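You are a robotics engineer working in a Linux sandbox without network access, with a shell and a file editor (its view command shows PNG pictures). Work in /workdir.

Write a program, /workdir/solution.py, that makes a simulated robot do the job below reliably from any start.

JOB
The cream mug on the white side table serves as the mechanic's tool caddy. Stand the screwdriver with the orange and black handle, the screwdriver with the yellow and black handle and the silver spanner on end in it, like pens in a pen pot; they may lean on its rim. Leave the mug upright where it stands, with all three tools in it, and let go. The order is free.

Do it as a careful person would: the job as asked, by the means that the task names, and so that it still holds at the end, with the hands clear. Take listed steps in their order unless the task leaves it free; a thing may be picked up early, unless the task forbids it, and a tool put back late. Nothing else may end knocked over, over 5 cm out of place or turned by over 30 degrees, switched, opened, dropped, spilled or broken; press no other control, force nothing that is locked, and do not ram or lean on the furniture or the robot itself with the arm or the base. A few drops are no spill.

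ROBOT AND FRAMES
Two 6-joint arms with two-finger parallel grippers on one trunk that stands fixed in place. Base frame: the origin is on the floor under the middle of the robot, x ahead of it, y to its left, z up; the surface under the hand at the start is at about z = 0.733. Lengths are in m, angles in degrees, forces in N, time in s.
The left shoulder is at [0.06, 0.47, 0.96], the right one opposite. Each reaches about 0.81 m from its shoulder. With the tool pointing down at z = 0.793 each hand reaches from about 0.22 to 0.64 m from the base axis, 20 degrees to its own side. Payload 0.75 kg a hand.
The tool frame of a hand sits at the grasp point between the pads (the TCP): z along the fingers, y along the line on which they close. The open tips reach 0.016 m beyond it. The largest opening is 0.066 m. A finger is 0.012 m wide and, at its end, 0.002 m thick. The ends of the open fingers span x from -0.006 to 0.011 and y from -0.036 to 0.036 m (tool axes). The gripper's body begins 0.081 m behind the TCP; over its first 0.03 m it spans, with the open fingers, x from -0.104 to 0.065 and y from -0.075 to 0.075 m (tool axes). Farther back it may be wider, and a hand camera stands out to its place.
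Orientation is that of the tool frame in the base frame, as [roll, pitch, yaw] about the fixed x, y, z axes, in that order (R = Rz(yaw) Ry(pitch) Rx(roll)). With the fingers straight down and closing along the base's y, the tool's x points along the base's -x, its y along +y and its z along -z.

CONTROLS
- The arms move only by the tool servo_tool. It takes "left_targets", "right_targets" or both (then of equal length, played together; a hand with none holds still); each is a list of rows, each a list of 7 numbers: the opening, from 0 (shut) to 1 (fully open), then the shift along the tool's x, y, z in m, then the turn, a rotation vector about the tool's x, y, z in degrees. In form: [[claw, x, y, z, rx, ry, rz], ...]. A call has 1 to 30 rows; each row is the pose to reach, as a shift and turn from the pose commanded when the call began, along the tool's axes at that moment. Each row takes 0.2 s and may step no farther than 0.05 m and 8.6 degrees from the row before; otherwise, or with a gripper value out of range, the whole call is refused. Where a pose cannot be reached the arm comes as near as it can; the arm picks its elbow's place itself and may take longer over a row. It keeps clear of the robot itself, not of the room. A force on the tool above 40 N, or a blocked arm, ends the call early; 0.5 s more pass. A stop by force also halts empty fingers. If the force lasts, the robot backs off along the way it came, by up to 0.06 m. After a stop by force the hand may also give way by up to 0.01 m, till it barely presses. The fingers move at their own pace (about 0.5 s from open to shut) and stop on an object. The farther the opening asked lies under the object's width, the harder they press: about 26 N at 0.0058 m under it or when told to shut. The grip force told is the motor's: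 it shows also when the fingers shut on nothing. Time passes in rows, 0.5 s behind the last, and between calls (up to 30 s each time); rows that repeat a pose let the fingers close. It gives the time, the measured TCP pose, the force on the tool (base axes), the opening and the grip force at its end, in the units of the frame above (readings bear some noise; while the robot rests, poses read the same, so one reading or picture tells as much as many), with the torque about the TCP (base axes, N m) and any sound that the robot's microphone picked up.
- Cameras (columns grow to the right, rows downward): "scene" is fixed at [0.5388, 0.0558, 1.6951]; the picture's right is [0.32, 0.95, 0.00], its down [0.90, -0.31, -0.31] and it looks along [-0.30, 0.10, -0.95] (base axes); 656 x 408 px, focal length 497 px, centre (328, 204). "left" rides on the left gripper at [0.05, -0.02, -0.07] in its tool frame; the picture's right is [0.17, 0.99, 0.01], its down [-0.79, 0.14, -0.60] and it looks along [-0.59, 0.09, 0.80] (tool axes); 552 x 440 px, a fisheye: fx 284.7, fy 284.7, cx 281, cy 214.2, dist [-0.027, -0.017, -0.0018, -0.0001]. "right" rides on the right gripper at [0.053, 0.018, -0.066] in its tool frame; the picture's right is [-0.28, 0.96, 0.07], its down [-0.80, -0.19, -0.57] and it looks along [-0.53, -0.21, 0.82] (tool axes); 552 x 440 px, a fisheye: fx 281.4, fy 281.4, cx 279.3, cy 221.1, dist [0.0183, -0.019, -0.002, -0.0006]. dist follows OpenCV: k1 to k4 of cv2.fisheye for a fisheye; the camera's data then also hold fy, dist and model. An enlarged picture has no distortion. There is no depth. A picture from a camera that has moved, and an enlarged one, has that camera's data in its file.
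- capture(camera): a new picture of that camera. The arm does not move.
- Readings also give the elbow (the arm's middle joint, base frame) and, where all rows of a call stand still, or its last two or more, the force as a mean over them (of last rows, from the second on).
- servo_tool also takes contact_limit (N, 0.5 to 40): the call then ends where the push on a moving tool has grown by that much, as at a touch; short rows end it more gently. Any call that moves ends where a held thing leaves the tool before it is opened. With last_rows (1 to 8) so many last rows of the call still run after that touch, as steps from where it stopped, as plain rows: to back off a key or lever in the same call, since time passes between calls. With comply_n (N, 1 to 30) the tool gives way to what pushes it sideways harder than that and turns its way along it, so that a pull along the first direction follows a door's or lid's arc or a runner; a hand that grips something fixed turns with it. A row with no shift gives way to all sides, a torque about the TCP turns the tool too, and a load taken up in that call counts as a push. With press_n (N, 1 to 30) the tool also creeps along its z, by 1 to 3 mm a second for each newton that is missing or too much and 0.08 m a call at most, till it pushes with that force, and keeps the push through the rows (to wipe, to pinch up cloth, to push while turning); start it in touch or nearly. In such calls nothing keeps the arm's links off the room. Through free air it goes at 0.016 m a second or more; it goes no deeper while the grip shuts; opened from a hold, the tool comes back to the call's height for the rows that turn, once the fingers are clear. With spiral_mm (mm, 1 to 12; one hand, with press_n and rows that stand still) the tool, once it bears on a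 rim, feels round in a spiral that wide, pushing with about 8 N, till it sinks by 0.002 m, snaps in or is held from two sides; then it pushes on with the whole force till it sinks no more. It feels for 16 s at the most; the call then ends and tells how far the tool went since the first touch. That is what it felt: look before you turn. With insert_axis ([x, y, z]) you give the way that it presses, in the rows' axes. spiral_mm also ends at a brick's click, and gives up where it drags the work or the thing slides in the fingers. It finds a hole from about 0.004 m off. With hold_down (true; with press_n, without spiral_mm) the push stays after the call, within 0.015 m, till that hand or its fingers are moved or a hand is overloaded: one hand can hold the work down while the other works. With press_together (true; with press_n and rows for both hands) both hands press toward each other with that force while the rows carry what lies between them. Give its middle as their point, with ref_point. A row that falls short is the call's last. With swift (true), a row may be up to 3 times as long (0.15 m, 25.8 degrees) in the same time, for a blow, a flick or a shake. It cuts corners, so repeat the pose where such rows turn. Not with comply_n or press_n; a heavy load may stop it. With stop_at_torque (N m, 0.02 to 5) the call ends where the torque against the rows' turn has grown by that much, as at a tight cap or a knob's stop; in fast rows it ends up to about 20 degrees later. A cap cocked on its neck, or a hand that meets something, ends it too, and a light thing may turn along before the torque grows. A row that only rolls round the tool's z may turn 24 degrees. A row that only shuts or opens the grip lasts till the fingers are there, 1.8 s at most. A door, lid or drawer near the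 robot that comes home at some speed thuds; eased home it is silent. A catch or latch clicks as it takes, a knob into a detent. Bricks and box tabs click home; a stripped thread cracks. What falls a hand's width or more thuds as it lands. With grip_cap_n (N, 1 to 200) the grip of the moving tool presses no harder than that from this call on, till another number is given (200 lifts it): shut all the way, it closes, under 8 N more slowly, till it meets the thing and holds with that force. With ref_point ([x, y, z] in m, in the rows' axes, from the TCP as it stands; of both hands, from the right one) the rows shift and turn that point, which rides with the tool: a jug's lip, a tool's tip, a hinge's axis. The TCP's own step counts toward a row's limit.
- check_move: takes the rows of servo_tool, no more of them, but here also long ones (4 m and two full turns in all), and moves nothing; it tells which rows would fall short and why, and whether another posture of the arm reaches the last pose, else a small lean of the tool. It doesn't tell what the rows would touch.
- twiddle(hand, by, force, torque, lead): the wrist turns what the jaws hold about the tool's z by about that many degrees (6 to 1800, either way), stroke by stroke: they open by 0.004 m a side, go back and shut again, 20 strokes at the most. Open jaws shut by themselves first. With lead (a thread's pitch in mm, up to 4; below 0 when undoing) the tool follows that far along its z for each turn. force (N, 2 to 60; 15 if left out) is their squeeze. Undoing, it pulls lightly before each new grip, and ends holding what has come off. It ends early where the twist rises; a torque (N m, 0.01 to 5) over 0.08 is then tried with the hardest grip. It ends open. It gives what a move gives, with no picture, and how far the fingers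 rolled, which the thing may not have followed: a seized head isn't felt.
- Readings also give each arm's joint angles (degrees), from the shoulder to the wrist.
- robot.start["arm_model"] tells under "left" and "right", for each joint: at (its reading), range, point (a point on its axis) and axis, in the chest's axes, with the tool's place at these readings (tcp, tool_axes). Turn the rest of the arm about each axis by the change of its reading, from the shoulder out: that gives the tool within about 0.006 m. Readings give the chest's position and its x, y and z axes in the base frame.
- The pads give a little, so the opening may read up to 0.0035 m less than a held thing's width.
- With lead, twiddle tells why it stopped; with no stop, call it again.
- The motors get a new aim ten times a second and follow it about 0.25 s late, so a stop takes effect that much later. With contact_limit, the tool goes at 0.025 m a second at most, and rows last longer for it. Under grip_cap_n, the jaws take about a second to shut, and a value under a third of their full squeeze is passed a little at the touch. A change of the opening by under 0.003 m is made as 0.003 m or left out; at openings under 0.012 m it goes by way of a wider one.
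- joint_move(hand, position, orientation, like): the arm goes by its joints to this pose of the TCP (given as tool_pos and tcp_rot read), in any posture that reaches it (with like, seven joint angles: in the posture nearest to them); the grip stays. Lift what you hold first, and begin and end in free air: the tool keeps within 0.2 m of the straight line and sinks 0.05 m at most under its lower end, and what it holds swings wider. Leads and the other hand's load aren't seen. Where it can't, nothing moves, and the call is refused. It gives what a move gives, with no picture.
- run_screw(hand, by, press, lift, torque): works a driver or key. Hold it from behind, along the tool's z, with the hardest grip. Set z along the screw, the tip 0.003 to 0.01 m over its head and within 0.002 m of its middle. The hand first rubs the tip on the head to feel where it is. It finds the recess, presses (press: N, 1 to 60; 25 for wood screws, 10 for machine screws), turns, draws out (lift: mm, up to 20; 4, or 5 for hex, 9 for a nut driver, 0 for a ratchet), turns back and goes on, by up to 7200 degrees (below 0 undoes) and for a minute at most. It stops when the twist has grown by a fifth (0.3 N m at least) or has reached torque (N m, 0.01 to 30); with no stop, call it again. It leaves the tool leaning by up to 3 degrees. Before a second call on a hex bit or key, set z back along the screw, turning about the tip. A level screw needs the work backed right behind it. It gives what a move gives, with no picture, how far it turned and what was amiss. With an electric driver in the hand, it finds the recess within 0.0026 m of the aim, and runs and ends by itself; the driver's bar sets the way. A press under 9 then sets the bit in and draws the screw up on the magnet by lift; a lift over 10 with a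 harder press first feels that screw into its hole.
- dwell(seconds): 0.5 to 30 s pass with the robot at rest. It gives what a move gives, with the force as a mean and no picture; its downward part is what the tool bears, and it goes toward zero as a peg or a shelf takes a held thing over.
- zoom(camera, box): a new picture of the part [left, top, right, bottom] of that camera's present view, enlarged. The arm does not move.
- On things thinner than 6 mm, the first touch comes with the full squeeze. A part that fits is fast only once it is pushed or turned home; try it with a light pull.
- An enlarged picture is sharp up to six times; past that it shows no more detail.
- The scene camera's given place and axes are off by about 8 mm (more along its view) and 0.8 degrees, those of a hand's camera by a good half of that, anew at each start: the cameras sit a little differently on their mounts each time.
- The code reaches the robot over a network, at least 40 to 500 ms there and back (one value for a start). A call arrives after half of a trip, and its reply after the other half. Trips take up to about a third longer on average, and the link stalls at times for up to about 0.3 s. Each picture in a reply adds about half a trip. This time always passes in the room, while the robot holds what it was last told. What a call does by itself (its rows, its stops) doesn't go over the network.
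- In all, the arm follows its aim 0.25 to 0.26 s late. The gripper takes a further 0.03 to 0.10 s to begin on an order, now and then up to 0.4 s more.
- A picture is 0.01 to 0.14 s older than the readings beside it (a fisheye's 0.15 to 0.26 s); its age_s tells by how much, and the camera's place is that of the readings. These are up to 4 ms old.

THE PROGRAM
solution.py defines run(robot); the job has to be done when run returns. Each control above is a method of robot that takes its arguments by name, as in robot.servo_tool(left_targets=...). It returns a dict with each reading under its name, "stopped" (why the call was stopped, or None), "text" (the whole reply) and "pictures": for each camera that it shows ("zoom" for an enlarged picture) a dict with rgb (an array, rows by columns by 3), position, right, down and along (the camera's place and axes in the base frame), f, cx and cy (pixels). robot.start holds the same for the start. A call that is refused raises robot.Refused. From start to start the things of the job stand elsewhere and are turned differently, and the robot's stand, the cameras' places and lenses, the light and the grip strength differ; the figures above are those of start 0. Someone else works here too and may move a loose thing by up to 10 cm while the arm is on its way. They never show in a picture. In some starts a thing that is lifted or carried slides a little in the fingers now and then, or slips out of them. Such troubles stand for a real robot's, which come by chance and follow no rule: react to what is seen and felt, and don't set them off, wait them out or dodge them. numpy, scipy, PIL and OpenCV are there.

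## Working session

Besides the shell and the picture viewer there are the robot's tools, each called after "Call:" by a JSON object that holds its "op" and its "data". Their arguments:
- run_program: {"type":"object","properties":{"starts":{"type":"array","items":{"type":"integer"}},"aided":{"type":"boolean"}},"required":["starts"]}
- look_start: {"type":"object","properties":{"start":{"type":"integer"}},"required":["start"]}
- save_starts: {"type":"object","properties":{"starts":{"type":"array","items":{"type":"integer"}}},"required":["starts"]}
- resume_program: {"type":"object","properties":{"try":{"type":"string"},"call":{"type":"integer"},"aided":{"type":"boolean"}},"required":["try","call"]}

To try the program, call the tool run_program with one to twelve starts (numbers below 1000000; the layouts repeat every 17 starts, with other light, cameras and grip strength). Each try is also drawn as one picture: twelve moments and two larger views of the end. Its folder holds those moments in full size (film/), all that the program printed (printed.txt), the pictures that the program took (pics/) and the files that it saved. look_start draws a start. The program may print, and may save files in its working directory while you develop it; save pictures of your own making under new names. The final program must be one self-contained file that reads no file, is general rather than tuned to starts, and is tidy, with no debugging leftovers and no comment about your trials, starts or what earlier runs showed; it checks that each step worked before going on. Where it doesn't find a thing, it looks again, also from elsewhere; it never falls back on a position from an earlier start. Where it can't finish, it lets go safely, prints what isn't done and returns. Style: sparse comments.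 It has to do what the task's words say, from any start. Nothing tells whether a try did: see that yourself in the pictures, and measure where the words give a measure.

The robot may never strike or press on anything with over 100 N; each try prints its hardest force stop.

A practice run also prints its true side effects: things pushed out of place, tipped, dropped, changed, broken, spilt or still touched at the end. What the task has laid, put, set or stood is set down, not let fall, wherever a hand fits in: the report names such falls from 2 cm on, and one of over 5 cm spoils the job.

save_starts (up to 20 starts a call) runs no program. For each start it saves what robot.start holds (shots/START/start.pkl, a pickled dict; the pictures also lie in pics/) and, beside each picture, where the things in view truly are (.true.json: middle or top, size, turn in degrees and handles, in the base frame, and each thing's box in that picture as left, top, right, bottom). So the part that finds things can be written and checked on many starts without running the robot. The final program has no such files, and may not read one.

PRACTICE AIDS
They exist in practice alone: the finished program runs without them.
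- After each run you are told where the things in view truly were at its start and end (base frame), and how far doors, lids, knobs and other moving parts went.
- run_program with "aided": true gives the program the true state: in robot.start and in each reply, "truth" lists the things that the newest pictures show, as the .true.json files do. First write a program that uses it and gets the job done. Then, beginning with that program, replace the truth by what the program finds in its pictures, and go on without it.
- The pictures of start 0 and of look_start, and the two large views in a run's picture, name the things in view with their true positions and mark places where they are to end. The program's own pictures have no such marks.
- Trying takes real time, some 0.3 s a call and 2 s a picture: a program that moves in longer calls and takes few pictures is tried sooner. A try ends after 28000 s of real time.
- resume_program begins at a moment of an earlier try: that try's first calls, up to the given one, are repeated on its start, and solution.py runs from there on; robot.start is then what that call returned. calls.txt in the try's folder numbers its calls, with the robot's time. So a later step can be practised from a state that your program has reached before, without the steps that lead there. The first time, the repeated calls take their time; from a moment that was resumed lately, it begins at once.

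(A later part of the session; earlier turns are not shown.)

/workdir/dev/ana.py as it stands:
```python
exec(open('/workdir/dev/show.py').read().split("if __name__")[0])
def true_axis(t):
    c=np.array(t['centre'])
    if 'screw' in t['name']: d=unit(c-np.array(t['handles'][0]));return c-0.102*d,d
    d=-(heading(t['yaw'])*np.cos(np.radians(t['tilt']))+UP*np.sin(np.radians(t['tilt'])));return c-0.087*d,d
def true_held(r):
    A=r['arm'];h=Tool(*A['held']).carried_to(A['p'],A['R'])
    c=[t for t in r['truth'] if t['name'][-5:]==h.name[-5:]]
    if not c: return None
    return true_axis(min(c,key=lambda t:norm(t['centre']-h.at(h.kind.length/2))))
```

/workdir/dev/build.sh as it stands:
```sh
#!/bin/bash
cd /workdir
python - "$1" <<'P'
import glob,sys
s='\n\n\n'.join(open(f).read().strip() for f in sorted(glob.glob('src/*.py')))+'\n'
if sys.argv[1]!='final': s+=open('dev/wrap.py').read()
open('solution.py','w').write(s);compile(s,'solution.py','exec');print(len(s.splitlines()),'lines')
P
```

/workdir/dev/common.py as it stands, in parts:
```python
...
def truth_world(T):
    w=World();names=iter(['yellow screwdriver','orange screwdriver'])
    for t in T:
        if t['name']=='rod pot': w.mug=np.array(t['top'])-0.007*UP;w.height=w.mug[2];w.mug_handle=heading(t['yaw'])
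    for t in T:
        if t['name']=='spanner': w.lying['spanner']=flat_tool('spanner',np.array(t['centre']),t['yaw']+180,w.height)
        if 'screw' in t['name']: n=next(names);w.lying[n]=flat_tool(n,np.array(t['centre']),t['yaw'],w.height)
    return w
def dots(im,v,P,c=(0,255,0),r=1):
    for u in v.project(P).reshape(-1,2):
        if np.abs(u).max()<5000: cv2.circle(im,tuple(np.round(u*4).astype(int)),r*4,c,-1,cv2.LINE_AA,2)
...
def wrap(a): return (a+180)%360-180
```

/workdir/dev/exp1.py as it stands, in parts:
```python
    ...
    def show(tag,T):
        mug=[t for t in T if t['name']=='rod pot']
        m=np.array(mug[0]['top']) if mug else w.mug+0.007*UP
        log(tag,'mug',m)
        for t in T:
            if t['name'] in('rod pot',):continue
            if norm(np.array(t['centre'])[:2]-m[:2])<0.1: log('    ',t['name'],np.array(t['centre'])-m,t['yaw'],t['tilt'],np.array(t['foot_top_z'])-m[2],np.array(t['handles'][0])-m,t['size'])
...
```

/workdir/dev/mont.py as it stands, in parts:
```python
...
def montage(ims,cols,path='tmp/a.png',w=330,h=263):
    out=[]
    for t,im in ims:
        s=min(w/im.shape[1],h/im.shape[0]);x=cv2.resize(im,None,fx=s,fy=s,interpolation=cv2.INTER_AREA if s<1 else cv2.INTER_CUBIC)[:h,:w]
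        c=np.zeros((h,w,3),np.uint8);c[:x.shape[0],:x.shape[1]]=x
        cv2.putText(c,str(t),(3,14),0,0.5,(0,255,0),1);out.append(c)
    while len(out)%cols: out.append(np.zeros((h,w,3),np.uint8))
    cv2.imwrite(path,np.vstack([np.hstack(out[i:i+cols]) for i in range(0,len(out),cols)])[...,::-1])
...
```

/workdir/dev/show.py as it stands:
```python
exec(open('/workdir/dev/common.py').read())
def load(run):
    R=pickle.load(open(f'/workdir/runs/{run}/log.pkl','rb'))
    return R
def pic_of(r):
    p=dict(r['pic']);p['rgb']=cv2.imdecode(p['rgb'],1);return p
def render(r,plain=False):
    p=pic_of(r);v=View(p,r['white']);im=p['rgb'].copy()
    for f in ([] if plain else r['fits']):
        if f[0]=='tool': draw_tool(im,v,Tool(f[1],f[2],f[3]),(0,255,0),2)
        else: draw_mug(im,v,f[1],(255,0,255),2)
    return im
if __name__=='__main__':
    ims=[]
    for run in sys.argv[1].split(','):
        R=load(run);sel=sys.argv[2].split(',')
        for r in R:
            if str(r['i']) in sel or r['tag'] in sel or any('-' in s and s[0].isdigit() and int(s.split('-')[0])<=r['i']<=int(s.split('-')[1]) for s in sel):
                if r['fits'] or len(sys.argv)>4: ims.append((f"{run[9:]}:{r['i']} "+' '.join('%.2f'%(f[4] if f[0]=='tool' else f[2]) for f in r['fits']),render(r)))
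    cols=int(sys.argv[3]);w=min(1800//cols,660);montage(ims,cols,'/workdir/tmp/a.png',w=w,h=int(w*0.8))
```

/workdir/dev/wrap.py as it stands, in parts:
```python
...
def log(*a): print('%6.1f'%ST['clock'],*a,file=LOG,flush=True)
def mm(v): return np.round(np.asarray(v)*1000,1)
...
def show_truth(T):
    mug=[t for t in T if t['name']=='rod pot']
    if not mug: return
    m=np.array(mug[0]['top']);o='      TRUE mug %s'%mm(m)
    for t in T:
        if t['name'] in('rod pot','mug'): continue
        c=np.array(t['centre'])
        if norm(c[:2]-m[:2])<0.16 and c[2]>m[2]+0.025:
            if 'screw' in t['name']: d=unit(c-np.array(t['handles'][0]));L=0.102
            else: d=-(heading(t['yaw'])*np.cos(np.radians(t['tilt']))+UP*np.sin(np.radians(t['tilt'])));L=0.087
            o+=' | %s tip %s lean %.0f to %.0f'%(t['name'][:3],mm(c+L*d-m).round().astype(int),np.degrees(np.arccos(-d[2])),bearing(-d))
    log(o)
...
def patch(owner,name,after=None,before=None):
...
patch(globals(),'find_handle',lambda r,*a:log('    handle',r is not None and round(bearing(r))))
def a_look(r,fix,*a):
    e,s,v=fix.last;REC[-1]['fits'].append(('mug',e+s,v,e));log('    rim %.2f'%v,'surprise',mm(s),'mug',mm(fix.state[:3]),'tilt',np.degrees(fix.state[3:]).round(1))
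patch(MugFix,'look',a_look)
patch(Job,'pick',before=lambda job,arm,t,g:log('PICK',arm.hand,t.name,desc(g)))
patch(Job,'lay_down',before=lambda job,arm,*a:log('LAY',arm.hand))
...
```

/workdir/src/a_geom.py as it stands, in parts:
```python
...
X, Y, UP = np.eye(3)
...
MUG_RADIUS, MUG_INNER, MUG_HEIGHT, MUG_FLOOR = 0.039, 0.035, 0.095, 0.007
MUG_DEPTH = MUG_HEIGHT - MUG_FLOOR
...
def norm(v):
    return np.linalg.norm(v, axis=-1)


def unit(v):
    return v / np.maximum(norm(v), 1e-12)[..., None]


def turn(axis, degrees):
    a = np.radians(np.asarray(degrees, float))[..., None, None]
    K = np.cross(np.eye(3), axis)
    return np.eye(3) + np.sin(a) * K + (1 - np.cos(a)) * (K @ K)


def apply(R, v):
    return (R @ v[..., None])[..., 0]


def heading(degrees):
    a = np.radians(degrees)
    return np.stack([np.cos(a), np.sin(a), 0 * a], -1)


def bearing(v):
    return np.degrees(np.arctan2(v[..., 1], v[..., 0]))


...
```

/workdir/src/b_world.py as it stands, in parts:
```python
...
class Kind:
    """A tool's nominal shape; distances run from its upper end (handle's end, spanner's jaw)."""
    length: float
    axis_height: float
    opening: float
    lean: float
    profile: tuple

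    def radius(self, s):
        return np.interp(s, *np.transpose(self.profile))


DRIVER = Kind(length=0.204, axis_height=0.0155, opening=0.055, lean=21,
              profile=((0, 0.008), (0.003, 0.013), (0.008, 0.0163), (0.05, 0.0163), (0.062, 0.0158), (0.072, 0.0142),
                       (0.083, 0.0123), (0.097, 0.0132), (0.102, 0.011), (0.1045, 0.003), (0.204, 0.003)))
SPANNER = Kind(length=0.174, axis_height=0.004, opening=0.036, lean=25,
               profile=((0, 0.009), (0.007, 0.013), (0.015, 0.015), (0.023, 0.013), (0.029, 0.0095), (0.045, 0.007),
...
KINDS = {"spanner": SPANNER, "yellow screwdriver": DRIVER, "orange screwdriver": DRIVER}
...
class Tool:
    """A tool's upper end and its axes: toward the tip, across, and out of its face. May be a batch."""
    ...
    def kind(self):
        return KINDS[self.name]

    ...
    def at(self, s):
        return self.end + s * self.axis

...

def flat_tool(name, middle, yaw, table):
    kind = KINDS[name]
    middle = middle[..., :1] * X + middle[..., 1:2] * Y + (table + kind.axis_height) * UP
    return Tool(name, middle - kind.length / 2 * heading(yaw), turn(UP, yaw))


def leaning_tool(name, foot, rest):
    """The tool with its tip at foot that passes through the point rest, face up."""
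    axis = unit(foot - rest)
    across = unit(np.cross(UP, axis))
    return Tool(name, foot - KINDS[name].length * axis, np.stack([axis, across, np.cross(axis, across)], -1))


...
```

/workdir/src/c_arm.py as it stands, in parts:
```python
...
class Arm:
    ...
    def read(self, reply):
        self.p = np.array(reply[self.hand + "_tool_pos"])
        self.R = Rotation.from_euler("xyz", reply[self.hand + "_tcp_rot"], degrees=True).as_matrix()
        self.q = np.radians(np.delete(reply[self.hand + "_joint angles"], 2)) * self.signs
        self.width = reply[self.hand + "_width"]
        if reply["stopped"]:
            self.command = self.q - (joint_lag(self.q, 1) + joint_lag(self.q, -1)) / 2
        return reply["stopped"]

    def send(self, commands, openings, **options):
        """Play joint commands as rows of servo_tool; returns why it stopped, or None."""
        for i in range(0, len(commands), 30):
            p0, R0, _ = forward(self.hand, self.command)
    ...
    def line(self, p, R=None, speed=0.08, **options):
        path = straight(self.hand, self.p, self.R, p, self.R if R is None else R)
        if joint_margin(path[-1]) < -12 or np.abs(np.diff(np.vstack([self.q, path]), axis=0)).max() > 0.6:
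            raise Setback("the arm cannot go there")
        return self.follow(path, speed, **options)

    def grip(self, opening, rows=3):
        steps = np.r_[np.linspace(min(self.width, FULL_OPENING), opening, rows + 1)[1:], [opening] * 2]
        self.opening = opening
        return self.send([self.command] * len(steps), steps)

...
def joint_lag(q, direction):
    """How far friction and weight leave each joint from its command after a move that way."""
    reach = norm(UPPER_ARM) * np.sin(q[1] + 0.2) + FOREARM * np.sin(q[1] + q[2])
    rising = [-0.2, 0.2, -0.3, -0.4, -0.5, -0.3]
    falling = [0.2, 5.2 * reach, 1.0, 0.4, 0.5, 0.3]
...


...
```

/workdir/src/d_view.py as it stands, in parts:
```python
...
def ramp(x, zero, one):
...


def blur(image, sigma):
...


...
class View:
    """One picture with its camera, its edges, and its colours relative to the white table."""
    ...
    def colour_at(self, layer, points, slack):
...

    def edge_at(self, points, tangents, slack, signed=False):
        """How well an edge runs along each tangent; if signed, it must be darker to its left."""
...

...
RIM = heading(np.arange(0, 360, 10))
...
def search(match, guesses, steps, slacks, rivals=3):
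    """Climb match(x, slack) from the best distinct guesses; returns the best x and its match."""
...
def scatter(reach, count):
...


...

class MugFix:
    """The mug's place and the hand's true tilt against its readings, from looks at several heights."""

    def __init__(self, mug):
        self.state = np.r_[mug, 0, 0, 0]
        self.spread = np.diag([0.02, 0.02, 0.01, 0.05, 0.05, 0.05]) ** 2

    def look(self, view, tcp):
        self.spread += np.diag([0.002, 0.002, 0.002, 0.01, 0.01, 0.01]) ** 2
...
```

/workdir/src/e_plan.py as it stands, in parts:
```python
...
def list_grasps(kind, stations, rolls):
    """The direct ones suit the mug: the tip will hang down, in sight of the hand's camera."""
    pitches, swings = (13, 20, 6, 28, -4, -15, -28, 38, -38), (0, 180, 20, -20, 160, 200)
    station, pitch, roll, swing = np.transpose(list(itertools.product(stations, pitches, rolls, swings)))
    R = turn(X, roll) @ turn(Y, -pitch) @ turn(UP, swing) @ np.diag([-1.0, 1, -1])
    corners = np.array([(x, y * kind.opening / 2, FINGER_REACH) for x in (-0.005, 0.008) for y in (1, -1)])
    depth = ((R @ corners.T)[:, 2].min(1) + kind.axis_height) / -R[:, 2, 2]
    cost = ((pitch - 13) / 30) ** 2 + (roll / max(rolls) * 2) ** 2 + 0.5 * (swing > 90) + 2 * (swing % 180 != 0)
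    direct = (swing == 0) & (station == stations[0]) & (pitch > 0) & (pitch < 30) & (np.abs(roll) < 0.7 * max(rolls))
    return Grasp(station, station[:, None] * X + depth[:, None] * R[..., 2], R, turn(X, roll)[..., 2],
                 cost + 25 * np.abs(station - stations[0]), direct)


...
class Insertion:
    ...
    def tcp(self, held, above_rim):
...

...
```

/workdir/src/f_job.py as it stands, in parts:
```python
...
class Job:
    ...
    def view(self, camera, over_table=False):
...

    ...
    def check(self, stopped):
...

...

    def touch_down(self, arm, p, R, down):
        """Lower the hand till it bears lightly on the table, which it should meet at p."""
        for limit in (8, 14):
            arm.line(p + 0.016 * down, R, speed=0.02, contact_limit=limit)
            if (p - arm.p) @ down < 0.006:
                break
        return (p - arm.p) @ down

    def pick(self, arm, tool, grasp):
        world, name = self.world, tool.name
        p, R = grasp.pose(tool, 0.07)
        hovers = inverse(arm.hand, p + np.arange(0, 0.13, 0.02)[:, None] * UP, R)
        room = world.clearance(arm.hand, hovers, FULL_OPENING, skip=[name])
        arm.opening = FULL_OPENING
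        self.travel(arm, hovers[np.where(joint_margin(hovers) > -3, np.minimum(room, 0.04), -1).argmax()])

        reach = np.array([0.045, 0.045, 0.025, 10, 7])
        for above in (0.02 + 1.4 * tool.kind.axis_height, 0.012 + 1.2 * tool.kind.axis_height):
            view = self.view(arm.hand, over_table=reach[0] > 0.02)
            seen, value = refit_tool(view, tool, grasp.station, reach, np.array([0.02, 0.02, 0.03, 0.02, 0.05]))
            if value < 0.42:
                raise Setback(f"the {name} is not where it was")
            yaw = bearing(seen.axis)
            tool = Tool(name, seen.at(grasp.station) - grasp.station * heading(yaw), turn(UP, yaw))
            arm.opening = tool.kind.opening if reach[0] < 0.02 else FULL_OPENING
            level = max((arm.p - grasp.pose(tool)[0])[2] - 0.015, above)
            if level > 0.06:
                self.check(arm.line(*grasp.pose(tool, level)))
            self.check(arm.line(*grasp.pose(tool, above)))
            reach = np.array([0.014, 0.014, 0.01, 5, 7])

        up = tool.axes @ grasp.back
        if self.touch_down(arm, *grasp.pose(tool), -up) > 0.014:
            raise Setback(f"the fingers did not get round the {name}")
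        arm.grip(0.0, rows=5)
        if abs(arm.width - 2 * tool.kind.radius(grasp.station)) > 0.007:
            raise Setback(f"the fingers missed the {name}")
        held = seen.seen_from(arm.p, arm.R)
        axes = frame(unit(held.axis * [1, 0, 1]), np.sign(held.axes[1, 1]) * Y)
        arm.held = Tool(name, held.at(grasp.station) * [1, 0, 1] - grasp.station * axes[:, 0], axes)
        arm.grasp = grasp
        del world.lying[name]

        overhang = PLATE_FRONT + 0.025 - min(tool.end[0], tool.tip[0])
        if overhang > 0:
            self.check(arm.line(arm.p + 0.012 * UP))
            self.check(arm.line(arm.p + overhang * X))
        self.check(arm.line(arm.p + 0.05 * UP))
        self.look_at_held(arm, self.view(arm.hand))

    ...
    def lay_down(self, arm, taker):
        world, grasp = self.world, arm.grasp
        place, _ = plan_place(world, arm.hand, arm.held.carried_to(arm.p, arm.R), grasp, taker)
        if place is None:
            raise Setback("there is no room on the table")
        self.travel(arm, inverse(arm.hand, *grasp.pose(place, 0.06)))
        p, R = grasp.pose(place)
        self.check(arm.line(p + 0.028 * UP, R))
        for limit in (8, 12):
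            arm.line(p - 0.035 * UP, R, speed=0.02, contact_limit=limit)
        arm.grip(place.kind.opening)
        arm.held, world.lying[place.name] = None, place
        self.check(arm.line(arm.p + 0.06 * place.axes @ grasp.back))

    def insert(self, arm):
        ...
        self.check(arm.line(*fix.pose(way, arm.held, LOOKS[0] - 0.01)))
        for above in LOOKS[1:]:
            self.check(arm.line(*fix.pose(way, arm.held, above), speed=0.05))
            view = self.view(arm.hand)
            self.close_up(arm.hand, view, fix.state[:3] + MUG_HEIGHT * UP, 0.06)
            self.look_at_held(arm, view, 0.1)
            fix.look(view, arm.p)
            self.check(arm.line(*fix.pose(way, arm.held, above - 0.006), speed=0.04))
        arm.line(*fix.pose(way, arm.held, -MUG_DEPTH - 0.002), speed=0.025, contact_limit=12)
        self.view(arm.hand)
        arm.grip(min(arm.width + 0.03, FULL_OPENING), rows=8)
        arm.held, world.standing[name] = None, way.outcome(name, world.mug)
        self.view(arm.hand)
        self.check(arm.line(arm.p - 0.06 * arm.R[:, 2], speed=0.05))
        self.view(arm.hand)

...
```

View /workdir/tmp/a.png

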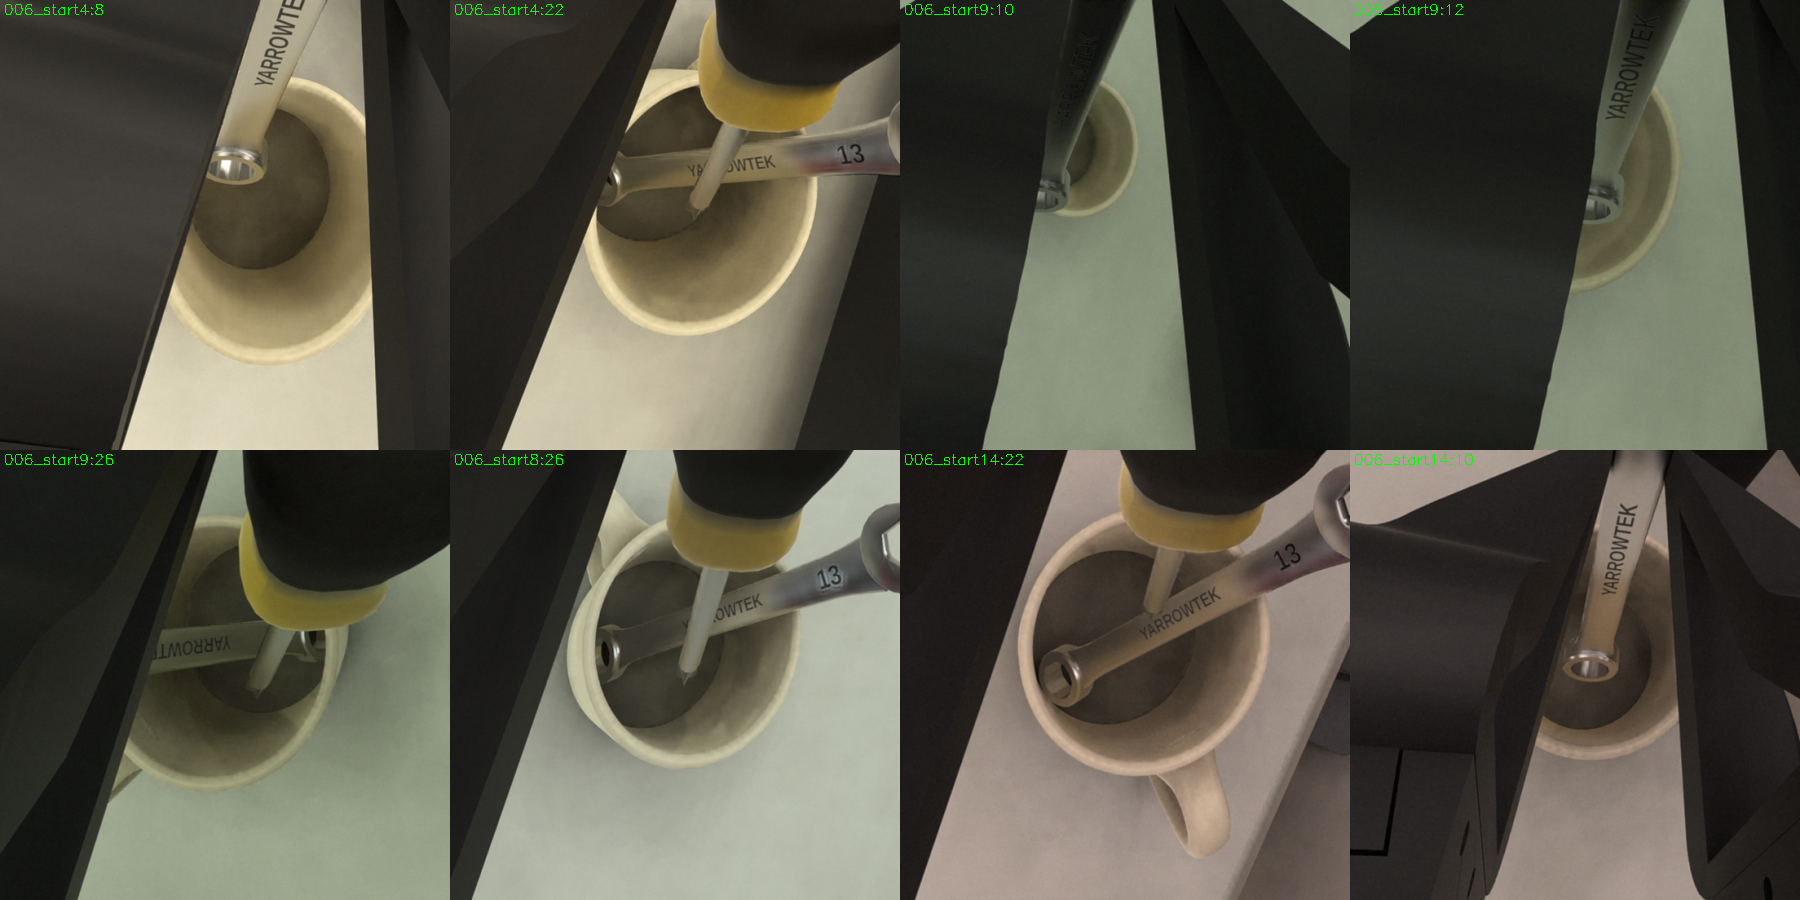

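```bash
cd /workdir && grep -A14 "INSERT" runs/006_start8/log.txt | sed -n 17,34p | cut -c1-170; cat > tmp/mugfit.py <<'E'
FLOOR_R=0.0335
def mug_match(view, rim, tilt, slack, parts=False):
    """How well a mug with the middle of its rim at rim and its axis tilted by (x, y) fits the picture."""
    up = unit(UP + tilt[..., :1] * X + tilt[..., 1:] * Y)[..., None, :]
    rim = rim[..., None, :]
    around = unit(np.cross(up, RIM))
    out = np.cross(around, up)
    def crossing(points, level):
        rays = points - view.eye
        centre = rim - level * up
        return norm(view.eye + rays * (((centre - view.eye) * up).sum(-1) / (rays * up).sum(-1))[..., None] - centre)
    lip = view.colour_at("cream", rim + (MUG_INNER + 0.001) * out, slack)
    inner = view.edge_at(rim + MUG_INNER * out - 0.001 * up, around, slack, signed=True)
    outer = view.edge_at(rim + MUG_RADIUS * out - 0.002 * up, around, slack)
    beyond = rim + (MUG_RADIUS + 0.004) * out
    free = np.minimum(crossing(beyond, MUG_HEIGHT), crossing(beyond, MUG_HEIGHT / 3)) > MUG_RADIUS
    spill = view.colour_at("cream", beyond, slack) * free
    hole = view.colour_at("bare", rim + (MUG_INNER - 0.002) * out, slack)
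    floor = rim - MUG_DEPTH * up + FLOOR_R * out
    bottom = view.edge_at(floor, around, slack, signed=True) * view.colour_at("cream", floor + 0.004 * out, slack) * (crossing(floor, 0) < MUG_INNER - 0.002)
    if parts: return [float(np.mean(x).round(2)) for x in (lip*inner,lip*outer,bottom,spill,hole)]
    return (lip * (0.4 * inner + 0.3 * outer) + 0.4 * bottom - 0.4 * spill - 0.4 * hole).mean(-1)
def fit_mug(view, rim, spread, tilt=np.zeros(2), tilt_spread=0.06):
    scale=np.r_[spread,tilt_spread,tilt_spread]
    def match(x, slack):
        return mug_match(view, rim + x[..., :3], tilt + x[..., 3:], slack) - 0.004 * norm(x / scale) ** 2
    x, value = search(match, scatter(scale * [3, 3, 2, 0.7, 0.7], 3000), [0.003, 0.003, 0.005, 0.04, 0.04], [0.003, 0.0015, 0.001, 0.0007], 4)
    return rim + x[:3], tilt + x[3:], value
def add_bare(v,pic):
    rgb=blur(pic['rgb'].astype(np.float32),0.7)/v.white;red,green,blue=np.moveaxis(rgb,-1,0);warmth=(red-blue)/(red+0.08)
    v.layers['bare']=ramp(rgb.max(-1),0.38,0.5)*ramp(np.abs(warmth),0.1,0.05)
E
cat > dev/t_mug.py <<'E'
exec(open('/workdir/dev/ana.py').read());exec(open('/workdir/tmp/mugfit.py').read())
ims=[]
for run in sys.argv[1:]:
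    R=load(run);w=truth_world(R[0]['truth'])
    for r in R:
        if r['tag']=='insert/close_up':
            c=R[r['i']-1];p=pic_of(c);v=View(p,c['white']);add_bare(v,p);t0=time.time()
            rim,tilt,val=fit_mug(v,c['mug']+MUG_HEIGHT*UP,np.array([0.02,0.02,0.012]));dt=time.time()-t0
            up=unit(np.r_[tilt,1]);Q=Rotation.from_rotvec(np.cross(up,UP)).as_matrix()
            f=r['fits'][0];h=Tool(f[1],f[2],f[3]);e,d=true_held(c)
            m=[np.array(t['top']) for t in c['truth'] if t['name']=='rod pot'];m=m[0] if m else w.mug+0.007*UP
            tip=Q@(h.tip-rim)+MUG_DEPTH*UP
            print(run[9:],r['i'],h.name[:4],'%.2f'%val,mug_match(v,rim,tilt,0.0007,True),'tip err(az frame)',((e+h.kind.length*d-m-tip)@turn(UP,bearing(c['arm']['R'][:,2]))*1000).round(),'rot',(np.degrees(np.cross(Q@h.axis,d))@c['arm']['R']).round(1)[1:],'tilt',np.degrees(tilt).round(1),'%.2fs'%dt)
            z=pic_of(r);vz=View(z,c['white']);im=z['rgb'].copy();out=RIM@Q
            dots(im,vz,rim+MUG_INNER*out,(255,0,255),3);dots(im,vz,rim+FLOOR_R*out-MUG_DEPTH*up,(0,255,255),3);dots(im,vz,h.tip,(0,255,0),5);dots(im,vz,rim+Q.T@(e+h.kind.length*d-m-MUG_DEPTH*UP),(255,0,0),5);ims.append((f"{run[9:]}:{r['i']}",im))
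montage(ims,9,'/workdir/tmp/a.png',w=210,h=210)
E
python dev/t_mug.py 006_start4 006_start9 006_start8 006_start14
```

```text
  97.3 INSERT left
  97.3   way cost 0.4 az -65 lean -30 entry tip [  2.8   8.8 108. ] seated tip [-13.7  18.3   0. ]
 105.2   travel left [  -9   17   83  -65   55 -110] err [ 1.3  3.6 -0.4] w 0.0311
 105.2   pic 23 insert capture left
 105.2       TRUE mug [490. 220. 738.] | cro tip [ 37  47 208] lean 21 to -23 | spa tip [19 23  3] lean 36 to -124
 105.2   pic 24 insert/close_up zoom left
 105.2     fit yellow 0.78 moved [-1.2 -0.7  0.5] hand [-1.3 -2.2  3.9] tip [-156.4   -5.2   28.6]
 105.2     rim 0.63 surprise [18.  14.9 -9.2] mug [475.6 228.9 729.4] tilt [-1.1  1.6  0.3]
 108.5   line left [ 524.2  212.3 1074.5] err [-0.7  1.7 -5. ] q [ -14   10   96  -69   48 -103] F [18.8, -2.3, 0.4] w 0.0311
 111.4   line left [524.2 212.3 994.5] err [-3.7 -1.2  1.4] q [-14  15 104 -81  45 -84] F [1.7, 0.6, 5.5] w 0.0311
 111.4   pic 25 insert capture left
 111.4       TRUE mug [490. 220. 738.] | cro tip [ -6  29 112] lean 22 to -31 | spa tip [19 23  3] lean 36 to -124
 111.4   pic 26 insert/close_up zoom left
 111.4     fit yellow 0.81 moved [1.1 0.4 0. ] hand [-2.4 -1.8  4. ] tip [-157.3   -4.7   29.9]
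 111.4     rim 0.55 surprise [-0.7 -7.1  1.6] mug [473.  216.  730.1] tilt [-2.8  2.1  1.6]
--
 240.2 INSERT left
 240.2   way cost 0.5 az 37 lean 80 entry tip [ -9.2  -0.4 108. ] seated tip [-12.5 -19.1   0. ]
4 6 span 0.29 [0.34, 0.33, 0.4, 0.0, 0.23999999463558197] tip err(az frame) [ 3.  9. -0.] rot [-1.5 -5.9] tilt [2.  1.8] 0.27s
4 8 span 0.37 [0.36, 0.32, 0.38, 0.0, 0.029999999329447746] tip err(az frame) [3. 2. 3.] rot [-1.2 -3.7] tilt [0.1 1.8] 0.28s
4 10 span 0.26 [0.17, 0.16, 0.46, 0.05999999865889549, 0.0] tip err(az frame) [1. 1. 3.] rot [0.7 0.9] tilt [-3.   5.7] 0.29s
4 20 yell 0.36 [0.56, 0.45, 0.13, 0.10999999940395355, 0.009999999776482582] tip err(az frame) [-10.   3.  -4.] rot [-7.7 -3.7] tilt [0.4 1.7] 0.26s
4 22 yell 0.33 [0.42, 0.38, 0.32, 0.15000000596046448, 0.0] tip err(az frame) [-9.  4. -2.] rot [-10.5  -8.9] tilt [ 7.5 -1.8] 0.26s
4 24 yell 0.33 [0.42, 0.38, 0.2, 0.0, 0.029999999329447746] tip err(az frame) [-10.   1.   8.] rot [-3.8 -0.4] tilt [-2.7  3.3] 0.27s
4 34 oran 0.41 [0.57, 0.41, 0.35, 0.10000000149011612, 0.0] tip err(az frame) [-11.   2.   7.] rot [-4.   0.1] tilt [-4.5  5. ] 0.25s
4 36 oran 0.46 [0.61, 0.57, 0.28, 0.05999999865889549, 0.0] tip err(az frame) [-10.   3.   7.] rot [-2.5  1.5] tilt [-5.1  5.1] 0.26s
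4 38 oran 0.36 [0.53, 0.46, 0.19, 0.09000000357627869, 0.0] tip err(az frame) [-10.   4.   5.] rot [-1.5  1.8] tilt [-5.5  4.7] 0.28s
9 10 span 0.24 [0.36, 0.24, 0.17, 0.0, 0.07999999821186066] tip err(az frame) [-9.  9.  3.] rot [-0.8  1.1] tilt [-0.2  1.9] 0.26s
9 12 span 0.22 [0.29, 0.28, 0.16, 0.019999999552965164, 0.019999999552965164] tip err(az frame) [-8.  8.  4.] rot [-3.  -4.1] tilt [1.5 7.3] 0.27s
9 14 span 0.21 [0.25, 0.32, 0.19, 0.05999999865889549, 0.029999999329447746] tip err(az frame) [-10.   2.  -3.] rot [-2.3 -2.5] tilt [2.1 6.1] 0.28s
9 24 yell 0.41 [0.5, 0.45, 0.48, 0.23000000417232513, 0.009999999776482582] tip err(az frame) [-13.  -6. -10.] rot [-4.4  1.5] tilt [-0.5 -0.7] 0.26s
9 26 yell 0.37 [0.36, 0.28, 0.41, 0.05000000074505806, 0.0] tip err(az frame) [-10.  -3.   8.] rot [-3.2  0.4] tilt [ 0.  -0.3] 0.27s
9 28 yell 0.35 [0.3, 0.27, 0.39, 0.0, 0.0] tip err(az frame) [-9. -0.  7.] rot [-2.3  1. ] tilt [0.3 0.1] 0.29s
9 38 oran 0.42 [0.54, 0.38, 0.4, 0.15000000596046448, 0.0] tip err(az frame) [-12. -14.  16.] rot [-0.1  3.7] tilt [-3.1  2.4] 0.26s
9 40 oran 0.24 [0.4, 0.31, 0.11, 0.12999999523162842, 0.0] tip err(az frame) [-10.  -4.  16.] rot [-2.2  0.4] tilt [ 0.4 -0.7] 0.27s
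9 42 oran 0.14 [0.26, 0.24, 0.11, 0.17000000178813934, 0.0] tip err(az frame) [-11.   3.   4.] rot [0.1 2.1] tilt [-0.3  2.7] 0.28s
8 10 span 0.46 [0.44, 0.39, 0.65, 0.029999999329447746, 0.17000000178813934] tip err(az frame) [ 1. -0. -0.] rot [-0.1 -0.2] tilt [-0.9 -4.7] 0.27s
8 12 span 0.32 [0.29, 0.31, 0.41, 0.0, 0.10999999940395355] tip err(az frame) [ 1. -1.  1.] rot [ 1.9 -0.7] tilt [-0.9 -4. ] 0.27s
8 14 span 0.31 [0.24, 0.24, 0.39, 0.009999999776482582, 0.0] tip err(az frame) [-1. -1. -6.] rot [ 2.4 -1.2] tilt [ 0.2 -3.4] 0.28s
8 24 yell 0.29 [0.43, 0.41, 0.26, 0.10000000149011612, 0.11999999731779099] tip err(az frame) [-11.  -1.  -8.] rot [-2.9 -1.7] tilt [ 1.1 -3.4] 0.26s
8 26 yell 0.32 [0.44, 0.3, 0.37, 0.17000000178813934, 0.05000000074505806] tip err(az frame) [-14.   1.   8.] rot [-4.7 -0.2] tilt [-0.  -3.8] 0.27s
8 28 yell 0.39 [0.53, 0.36, 0.33, 0.10999999940395355, 0.03999999910593033] tip err(az frame) [-12.  -1.   8.] rot [-3.  -1.5] tilt [ 0.2 -2.5] 0.28s
8 50 oran 0.07 [0.19, 0.07, 0.12, 0.11999999731779099, 0.0] tip err(az frame) [-22.  58. -20.] rot [ 0.1 -2.4] tilt [-8.   2.5] 0.26s
8 52 oran 0.20 [0.37, 0.19, 0.18, 0.11999999731779099, 0.0] tip err(az frame) [ 0. 15. -0.] rot [1.8 3.5] tilt [-3.2 -2.7] 0.27s
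8 54 oran 0.23 [0.4, 0.22, 0.18, 0.09000000357627869, 0.0] tip err(az frame) [-1. 13.  6.] rot [0.8 3.5] tilt [-2.6 -2.8] 0.28s
14 6 span 0.57 [0.63, 0.59, 0.59, 0.05000000074505806, 0.17000000178813934] tip err(az frame) [1. 1. 9.] rot [ 3.5 -0.7] tilt [1.9 0.8] 0.27s
14 8 span 0.42 [0.43, 0.44, 0.45, 0.05999999865889549, 0.07999999821186066] tip err(az frame) [ 0. -0.  5.] rot [1.5 0.3] tilt [1.4 0.8] 0.28s
14 10 span 0.25 [0.22, 0.21, 0.36, 0.009999999776482582, 0.07000000029802322] tip err(az frame) [-2. -2. -2.] rot [-0.7 -3.4] tilt [ 4.6 -2.8] 0.29s
14 20 yell 0.25 [0.44, 0.37, 0.24, 0.27000001072883606, 0.009999999776482582] tip err(az frame) [-17. -15. -28.] rot [-1.5  1.5] tilt [-0.1  2.7] 0.27s
14 22 yell 0.53 [0.61, 0.62, 0.48, 0.20999999344348907, 0.0] tip err(az frame) [-10.   0.   7.] rot [-3.4 -0.3] tilt [1.7 1. ] 0.27s
14 24 yell 0.42 [0.57, 0.47, 0.26, 0.09000000357627869, 0.009999999776482582] tip err(az frame) [-11.   3.   5.] rot [-2.9  0. ] tilt [2.2 1.7] 0.28s
```

View /workdir/tmp/a.png

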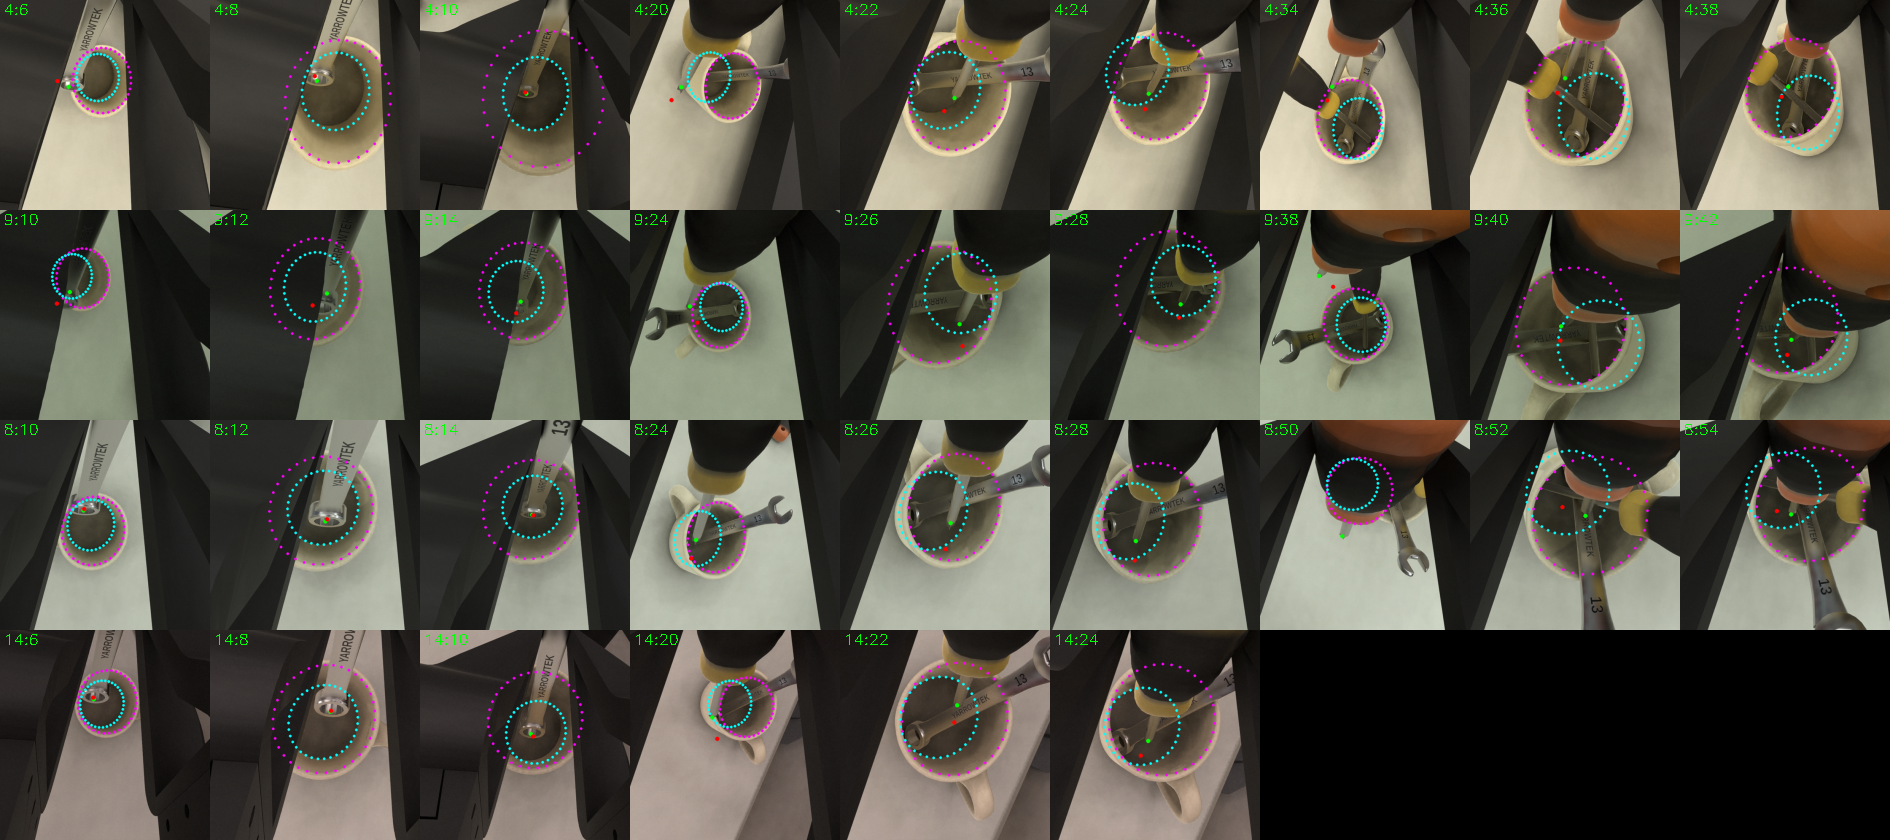

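```bash
cd /workdir && grep -B6 -A3 "SETBACK the spanner" runs/006_start9/log.txt runs/006_start8/log.txt | cut -c1-170 | grep -v "lying\|handle"; grep "lying span" runs/006_start9/log.txt runs/006_start8/log.txt | head -8; grep -B12 "held thing left" runs/006_start8/log.txt | head -14| cut -c1-170
python - <<'E'
s=open('src/d_view.py').read()
a=s.index('class MugFix')
s=s[:a]+'''def mug_match(view, rim, up, slack):
    """How well a mug seen from close above fits, by its rim and its floor; rim is the rim's middle."""
    rim, up = rim[..., None, :], up[..., None, :]
    around = unit(np.cross(up, RIM))
    out = np.cross(around, up)

    def off_axis(points, depth):
        rays, centre = points - view.eye, rim - depth * up - view.eye
        return norm(rays * ((centre * up).sum(-1) / (rays * up).sum(-1))[..., None] - centre)

    lip = view.colour_at("cream", rim + (MUG_INNER + 0.001) * out, slack)
    inner = view.edge_at(rim + MUG_INNER * out - 0.001 * up, around, slack, signed=True)
    outer = view.edge_at(rim + MUG_RADIUS * out - 0.002 * up, around, slack)
    beyond, floor = rim + (MUG_RADIUS + 0.004) * out, rim - MUG_DEPTH * up + (MUG_INNER - 0.0015) * out
    past_wall = np.minimum(off_axis(beyond, MUG_HEIGHT), off_axis(beyond, MUG_HEIGHT / 3)) > MUG_RADIUS
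    wrong = (view.colour_at("cream", beyond, slack) * past_wall
             + view.colour_at("table", rim + (MUG_INNER - 0.002) * out, slack))
    bottom = (view.edge_at(floor, around, slack, signed=True) * view.colour_at("cream", floor + 0.004 * out, slack)
              * (off_axis(floor, 0) < MUG_INNER - 0.002))
    return (lip * (0.4 * inner + 0.3 * outer) + 0.4 * bottom - 0.3 * wrong).mean(-1)


class MugFix:
    """The rim's middle, and the tilt that the hand's camera sees in the mug, which is the hand's own error."""

    def __init__(self, mug):
        self.state = np.r_[mug + MUG_HEIGHT * UP, 0, 0]
        self.doubt = np.array([0.018, 0.018, 0.01, 4, 4])

    @staticmethod
    def tilt(state):
        return turn(X, state[..., 3]) @ turn(Y, state[..., 4])

    def look(self, view, tcp):
        def match(x, slack):
            tilt = self.tilt(x)
            state = np.concatenate([tcp + apply(np.swapaxes(tilt, -1, -2), x[..., :3] - tcp), x[..., 3:]], -1)
            return mug_match(view, x[..., :3], tilt[..., 2], slack) - 0.005 * norm((state - self.state) / self.doubt) ** 2

        x = expected = np.r_[tcp + self.tilt(self.state) @ (self.state[:3] - tcp), self.state[3:]]
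        for reach in (self.doubt * [3.5, 3.5, 2, 0.5, 0.5], [0, 0, 0, 10, 10]):
            x, value = search(match, x + scatter(np.array(reach), 2500), [0.003, 0.003, 0.005, 2, 2], [0.002, 0.001, 0.0007])
        self.last = x, value, self.state
        if value > 0.15:
            self.state = np.r_[tcp + self.tilt(x).T @ (x[:3] - tcp), x[3:]]
            self.doubt = np.array([0.007, 0.007, 0.006, 1.5, 1.5])
        return value > 0.15

    def pose(self, way, held, above_rim):
        return self.state[:3] - MUG_HEIGHT * UP + way.tcp(held, above_rim), self.tilt(self.state) @ way.R
'''
open('src/d_view.py','w').write(s)

s=open('src/c_arm.py').read()
s=s.replace('''        if reply["stopped"]:
            self.command = self.q - (joint_lag(self.q, 1) + joint_lag(self.q, -1)) / 2
        return reply["stopped"]
''','''        if reply["stopped"]:
            self.guess_command()
        return reply["stopped"]

    def guess_command(self):
        self.command = self.q - (joint_lag(self.q, 1) + joint_lag(self.q, -1)) / 2
''')
s=s.replace('''    def grip(self''','''    def press(self, direction, force, rows):
        """Creep along direction till the hand bears on something with that force."""
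        self.send([self.command] * rows, [self.opening] * rows, press_n=force, insert_axis=(direction @ self.R).tolist())
        self.guess_command()

    def grip(self''')
open('src/c_arm.py','w').write(s)

s=open('src/b_world.py').read()
s=s.replace('''    axis_height: float
''','''    axis_height: float
    droop: float
''').replace("axis_height=0.0155,","axis_height=0.0155, droop=3.3,").replace("axis_height=0.004,","axis_height=0.004, droop=0,")
a=s.index('def flat_tool');b=s.index('def leaning_tool')
s=s[:a]+'''def flat_tool(name, middle, yaw, table):
    kind = KINDS[name]
    axes = turn(UP, yaw) @ turn(Y, kind.droop)
    middle = middle[..., :1] * X + middle[..., 1:2] * Y + (table + kind.axis_height) * UP
    return Tool(name, middle - kind.length / 2 * heading(yaw) - 0.045 * axes[..., 0] * UP, axes)


'''+s[b:]
open('src/b_world.py','w').write(s)

s=open('src/e_plan.py').read()
s=s.replace("(13, 20, 6, 28, -4, -15, -28, 38, -38)","(11, 4, 17, 23, 32, 42, -3, -13, -24, -35)").replace("((pitch - 13) / 30) ** 2","((pitch - 11) / 30) ** 2").replace("(pitch > 0) & (pitch < 30)","(pitch > 0) & (pitch < 25)")
open('src/e_plan.py','w').write(s)

s=open('src/f_job.py').read()
a=s.index('    def touch_down');b=s.index('    def pick')
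s=s[:a]+s[b:]
s=s.replace('''            yaw = bearing(seen.axis)
            tool = Tool(name, seen.at(grasp.station) - grasp.station * heading(yaw), turn(UP, yaw))
''','''            axes = turn(UP, bearing(seen.axis)) @ turn(Y, tool.kind.droop)
            tool = Tool(name, seen.at(grasp.station) - grasp.station * axes[:, 0], axes)
''')
s=s.replace('''        if self.touch_down(arm, *grasp.pose(tool), -up) > 0.014:
''','''        arm.line(*grasp.pose(tool, 0.007), speed=0.04)
        arm.press(-up, 3, 7)
        if (arm.p - grasp.pose(tool)[0]) @ up > 0.012:
''')
s=s.replace('''        arm.grasp = grasp
''','''        arm.grasp, arm.table = grasp, world.height + arm.p[2] - grasp.pose(world.lying[name])[0][2]
''')
s=s.replace('''        self.check(arm.line(p + 0.028 * UP, R))
        for limit in (8, 12):
            arm.line(p - 0.035 * UP, R, speed=0.02, contact_limit=limit)
''','''        self.check(arm.line(p + (0.014 + arm.table - world.height) * UP, R))
        arm.press(-UP, 3, 11)
''')
s=s.replace('''        arm.line(*fix.pose(way, arm.held, -MUG_DEPTH - 0.002), speed=0.025, contact_limit=12)
''','''        arm.line(*fix.pose(way, arm.held, 0.01 - MUG_DEPTH), speed=0.03)
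        arm.press(-UP, 2, 6)
''')
open('src/f_job.py','w').write(s)

s=open('dev/wrap.py').read()
a=s.index('def a_look');b=s.index("patch(MugFix")
s=s[:a]+'''def a_look(r,fix,*a):
    x,v,old=fix.last;REC[-1]['fits'].append(('mug2',x,v));log('    rim %.2f'%v,'change',mm(fix.state[:3]-old[:3]),'rim',mm(fix.state[:3]),'tilt',fix.state[3:].round(1))
patch(Arm,'press',lambda r,arm,*a:log('  press moved',mm(arm.p-ST['p0']),'F',ST['F'][arm.hand+'_wrist_force'],'z',mm(arm.p[2])),lambda arm,*a:ST.update(p0=arm.p))
'''+s[b:]
s=s.replace("mm(c+L*d-m).round()","mm(c+L*d-m-(L>0.1)*0.01*np.cos(np.radians(t['tilt']))*UP).round()")
open('dev/wrap.py','w').write(s)
s=open('dev/show.py').read()
s=s.replace("        else: draw_mug","""        elif f[0]=='mug2':
            Q=MugFix.tilt(f[1]);dots(im,v,f[1][:3]+MUG_INNER*RIM@Q.T,(255,0,255),2);dots(im,v,f[1][:3]+(0.0335*RIM-MUG_DEPTH*UP)@Q.T,(0,255,255),2)
        else: draw_mug""")
open('dev/show.py','w').write(s)
E
dev/build.sh dev; python dev/t_plan.py 0 17 | grep -c STUCK
```

```text
runs/006_start9/log.txt-  10.2   travel left [-32  19 115  -4  41  31] err [-2.6  0.1  0.1] w 0.066
runs/006_start9/log.txt-  10.2   pic 2 pick capture left
runs/006_start9/log.txt-  10.2     fit spanne 0.69 moved [-10.9  19.6  -1.3] hand [16.8 22.  82.8] tip [-101.7   25.1   93.5]
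runs/006_start9/log.txt-  12.2   line left [397.7 277.  774. ] err [-0.2 -1.4 -0.4] q [-29  25 116  -5  34  33] F [2.3, -2.6, 5.6] w 0.066
runs/006_start9/log.txt-  12.2   pic 3 pick capture left
runs/006_start9/log.txt-  12.2     fit spanne 0.08 moved [14.1 32.7 10.6] hand [-11.4  33.5  28.7] tip [-130.4   35.9   32.5]
runs/006_start9/log.txt:  12.2 SETBACK the spanner is not where it was pick
runs/006_start9/log.txt-  14.6   grip (0.055,) 0.055 z 772.1
runs/006_start9/log.txt-  16.3   line left [397.8 277.2 832.1] err [ 2.8 -0.3 -0.5] q [-28  18 114  -4  43  33] F [-2.7, 0.5, -9.1] w 0.055
runs/006_start9/log.txt-  16.3 SURVEY
--
runs/006_start8/log.txt-  11.9   travel left [  6  24 106 -16  53 109] err [-0.3 -1.3  1.7] w 0.0661
runs/006_start8/log.txt-  11.9   pic 2 pick capture left
runs/006_start8/log.txt-  11.9     fit spanne 0.63 moved [-6.7 19.8 -1.8] hand [24.2 19.9 83.7] tip [-89.6  10.8 117.2]
runs/006_start8/log.txt-  14.4   line left [483.4 472.7 774.2] err [ 2.9 -0.4 -0.4] q [  6  34 100 -17  50 114] F [-12.5, -2.3, 4.9] w 0.0661
runs/006_start8/log.txt-  14.4   pic 3 pick capture left
runs/006_start8/log.txt-  14.4     fit spanne 0.09 moved [10.3  4.6  8.2] hand [-6.2  1.2 32.7] tip [-123.3    3.    53.5]
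runs/006_start8/log.txt:  14.4 SETBACK the spanner is not where it was pick
runs/006_start8/log.txt-  17.2   grip (0.055,) 0.0549 z 773.5
runs/006_start8/log.txt-  19.1   line left [487.4 472.6 833.5] err [-1.6  2.5 -3. ] q [  7  27  99 -15  58 112] F [-1.1, -1.5, -8.8] w 0.0549
runs/006_start8/log.txt-  19.1 SURVEY
runs/006_start9/log.txt:   4.8     lying spanne 0.80 [403.4 229.  733.5] -59
runs/006_start9/log.txt:  20.1     lying spanne 0.77 [444.7 286.7 726.6] -57
runs/006_start9/log.txt:  71.9     lying spanne 0.41 [282.7 -65.8 750.3] -131
runs/006_start9/log.txt: 125.6     lying spanne 0.39 [ 464.8 -121.9  732.3] -27
runs/006_start9/log.txt: 177.6     lying spanne 0.38 [218.1  -6.4 739.4] 81
runs/006_start8/log.txt:   4.9     lying spanne 0.65 [461.6 431.8 725.6] -93
runs/006_start8/log.txt:  24.0     lying spanne 0.62 [510.7 348.6 735.1] -92
runs/006_start8/log.txt:  79.0     lying spanne 0.46 [284.   42.2 730.8] -36
 160.2     lying orange 0.77 [447.1 -89.1 732.2] -93
 160.2 PICK left orange screwdriver s0.047 A pitch 28 roll 8 sw 0
 168.4   travel left [-48  49  64 -20  44  58] err [ 1.7  0.1 -2.8] w 0.0661
 168.4   pic 38 pick capture left
 168.4     fit orange 0.71 moved [-1.6 16.2 -4.9] hand [35.9 13.8 71.8] tip [-92.6   6.9 161.7]
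 170.8   line left [459.9 -29.7 791. ] err [2.1 2.4 2.6] q [-46  55  58 -22  45  63] F [-17.3, 16.7, 3.3] w 0.0661
 170.8   pic 39 pick capture left
 170.8     fit orange 0.72 moved [ 0.9 -1.2 -2.4] hand [18.7 -3.6 49.3] tip [-111.7   -8.6  136.7]
 172.9   line left [460.3 -30.6 777.6] err [ 2.8 -2.2  1.8] q [-46  57  56 -23  43  64] F [-16.3, 17.9, 4.5] w 0.0549
 176.2   STOP servo_tool stopped in row 12 (left hand): the force on the tool changed by as much as was asked; the commanded pose now lies on the row's line, as far along
 176.2   line left [466.7 -31.2 731.5] err [ 1.3  0.5 16.6] q [-46  61  54 -24  42  66] F [10.1, -9.3, -3.3] w 0.0549
 178.8   grip (0.0,) 0.0329 z 747.7
 181.3   STOP servo_tool stopped in row 4 (left hand): the held thing left the tool; the commanded pose is now the measured one
 181.3   line left [467.3 -30.5 797.7] err [-5.1  4.8 -9.2] q [-46  56  55 -22  48  64] F [-0.4, 0.4, 1.3] w 0.0
1137 lines
0
```

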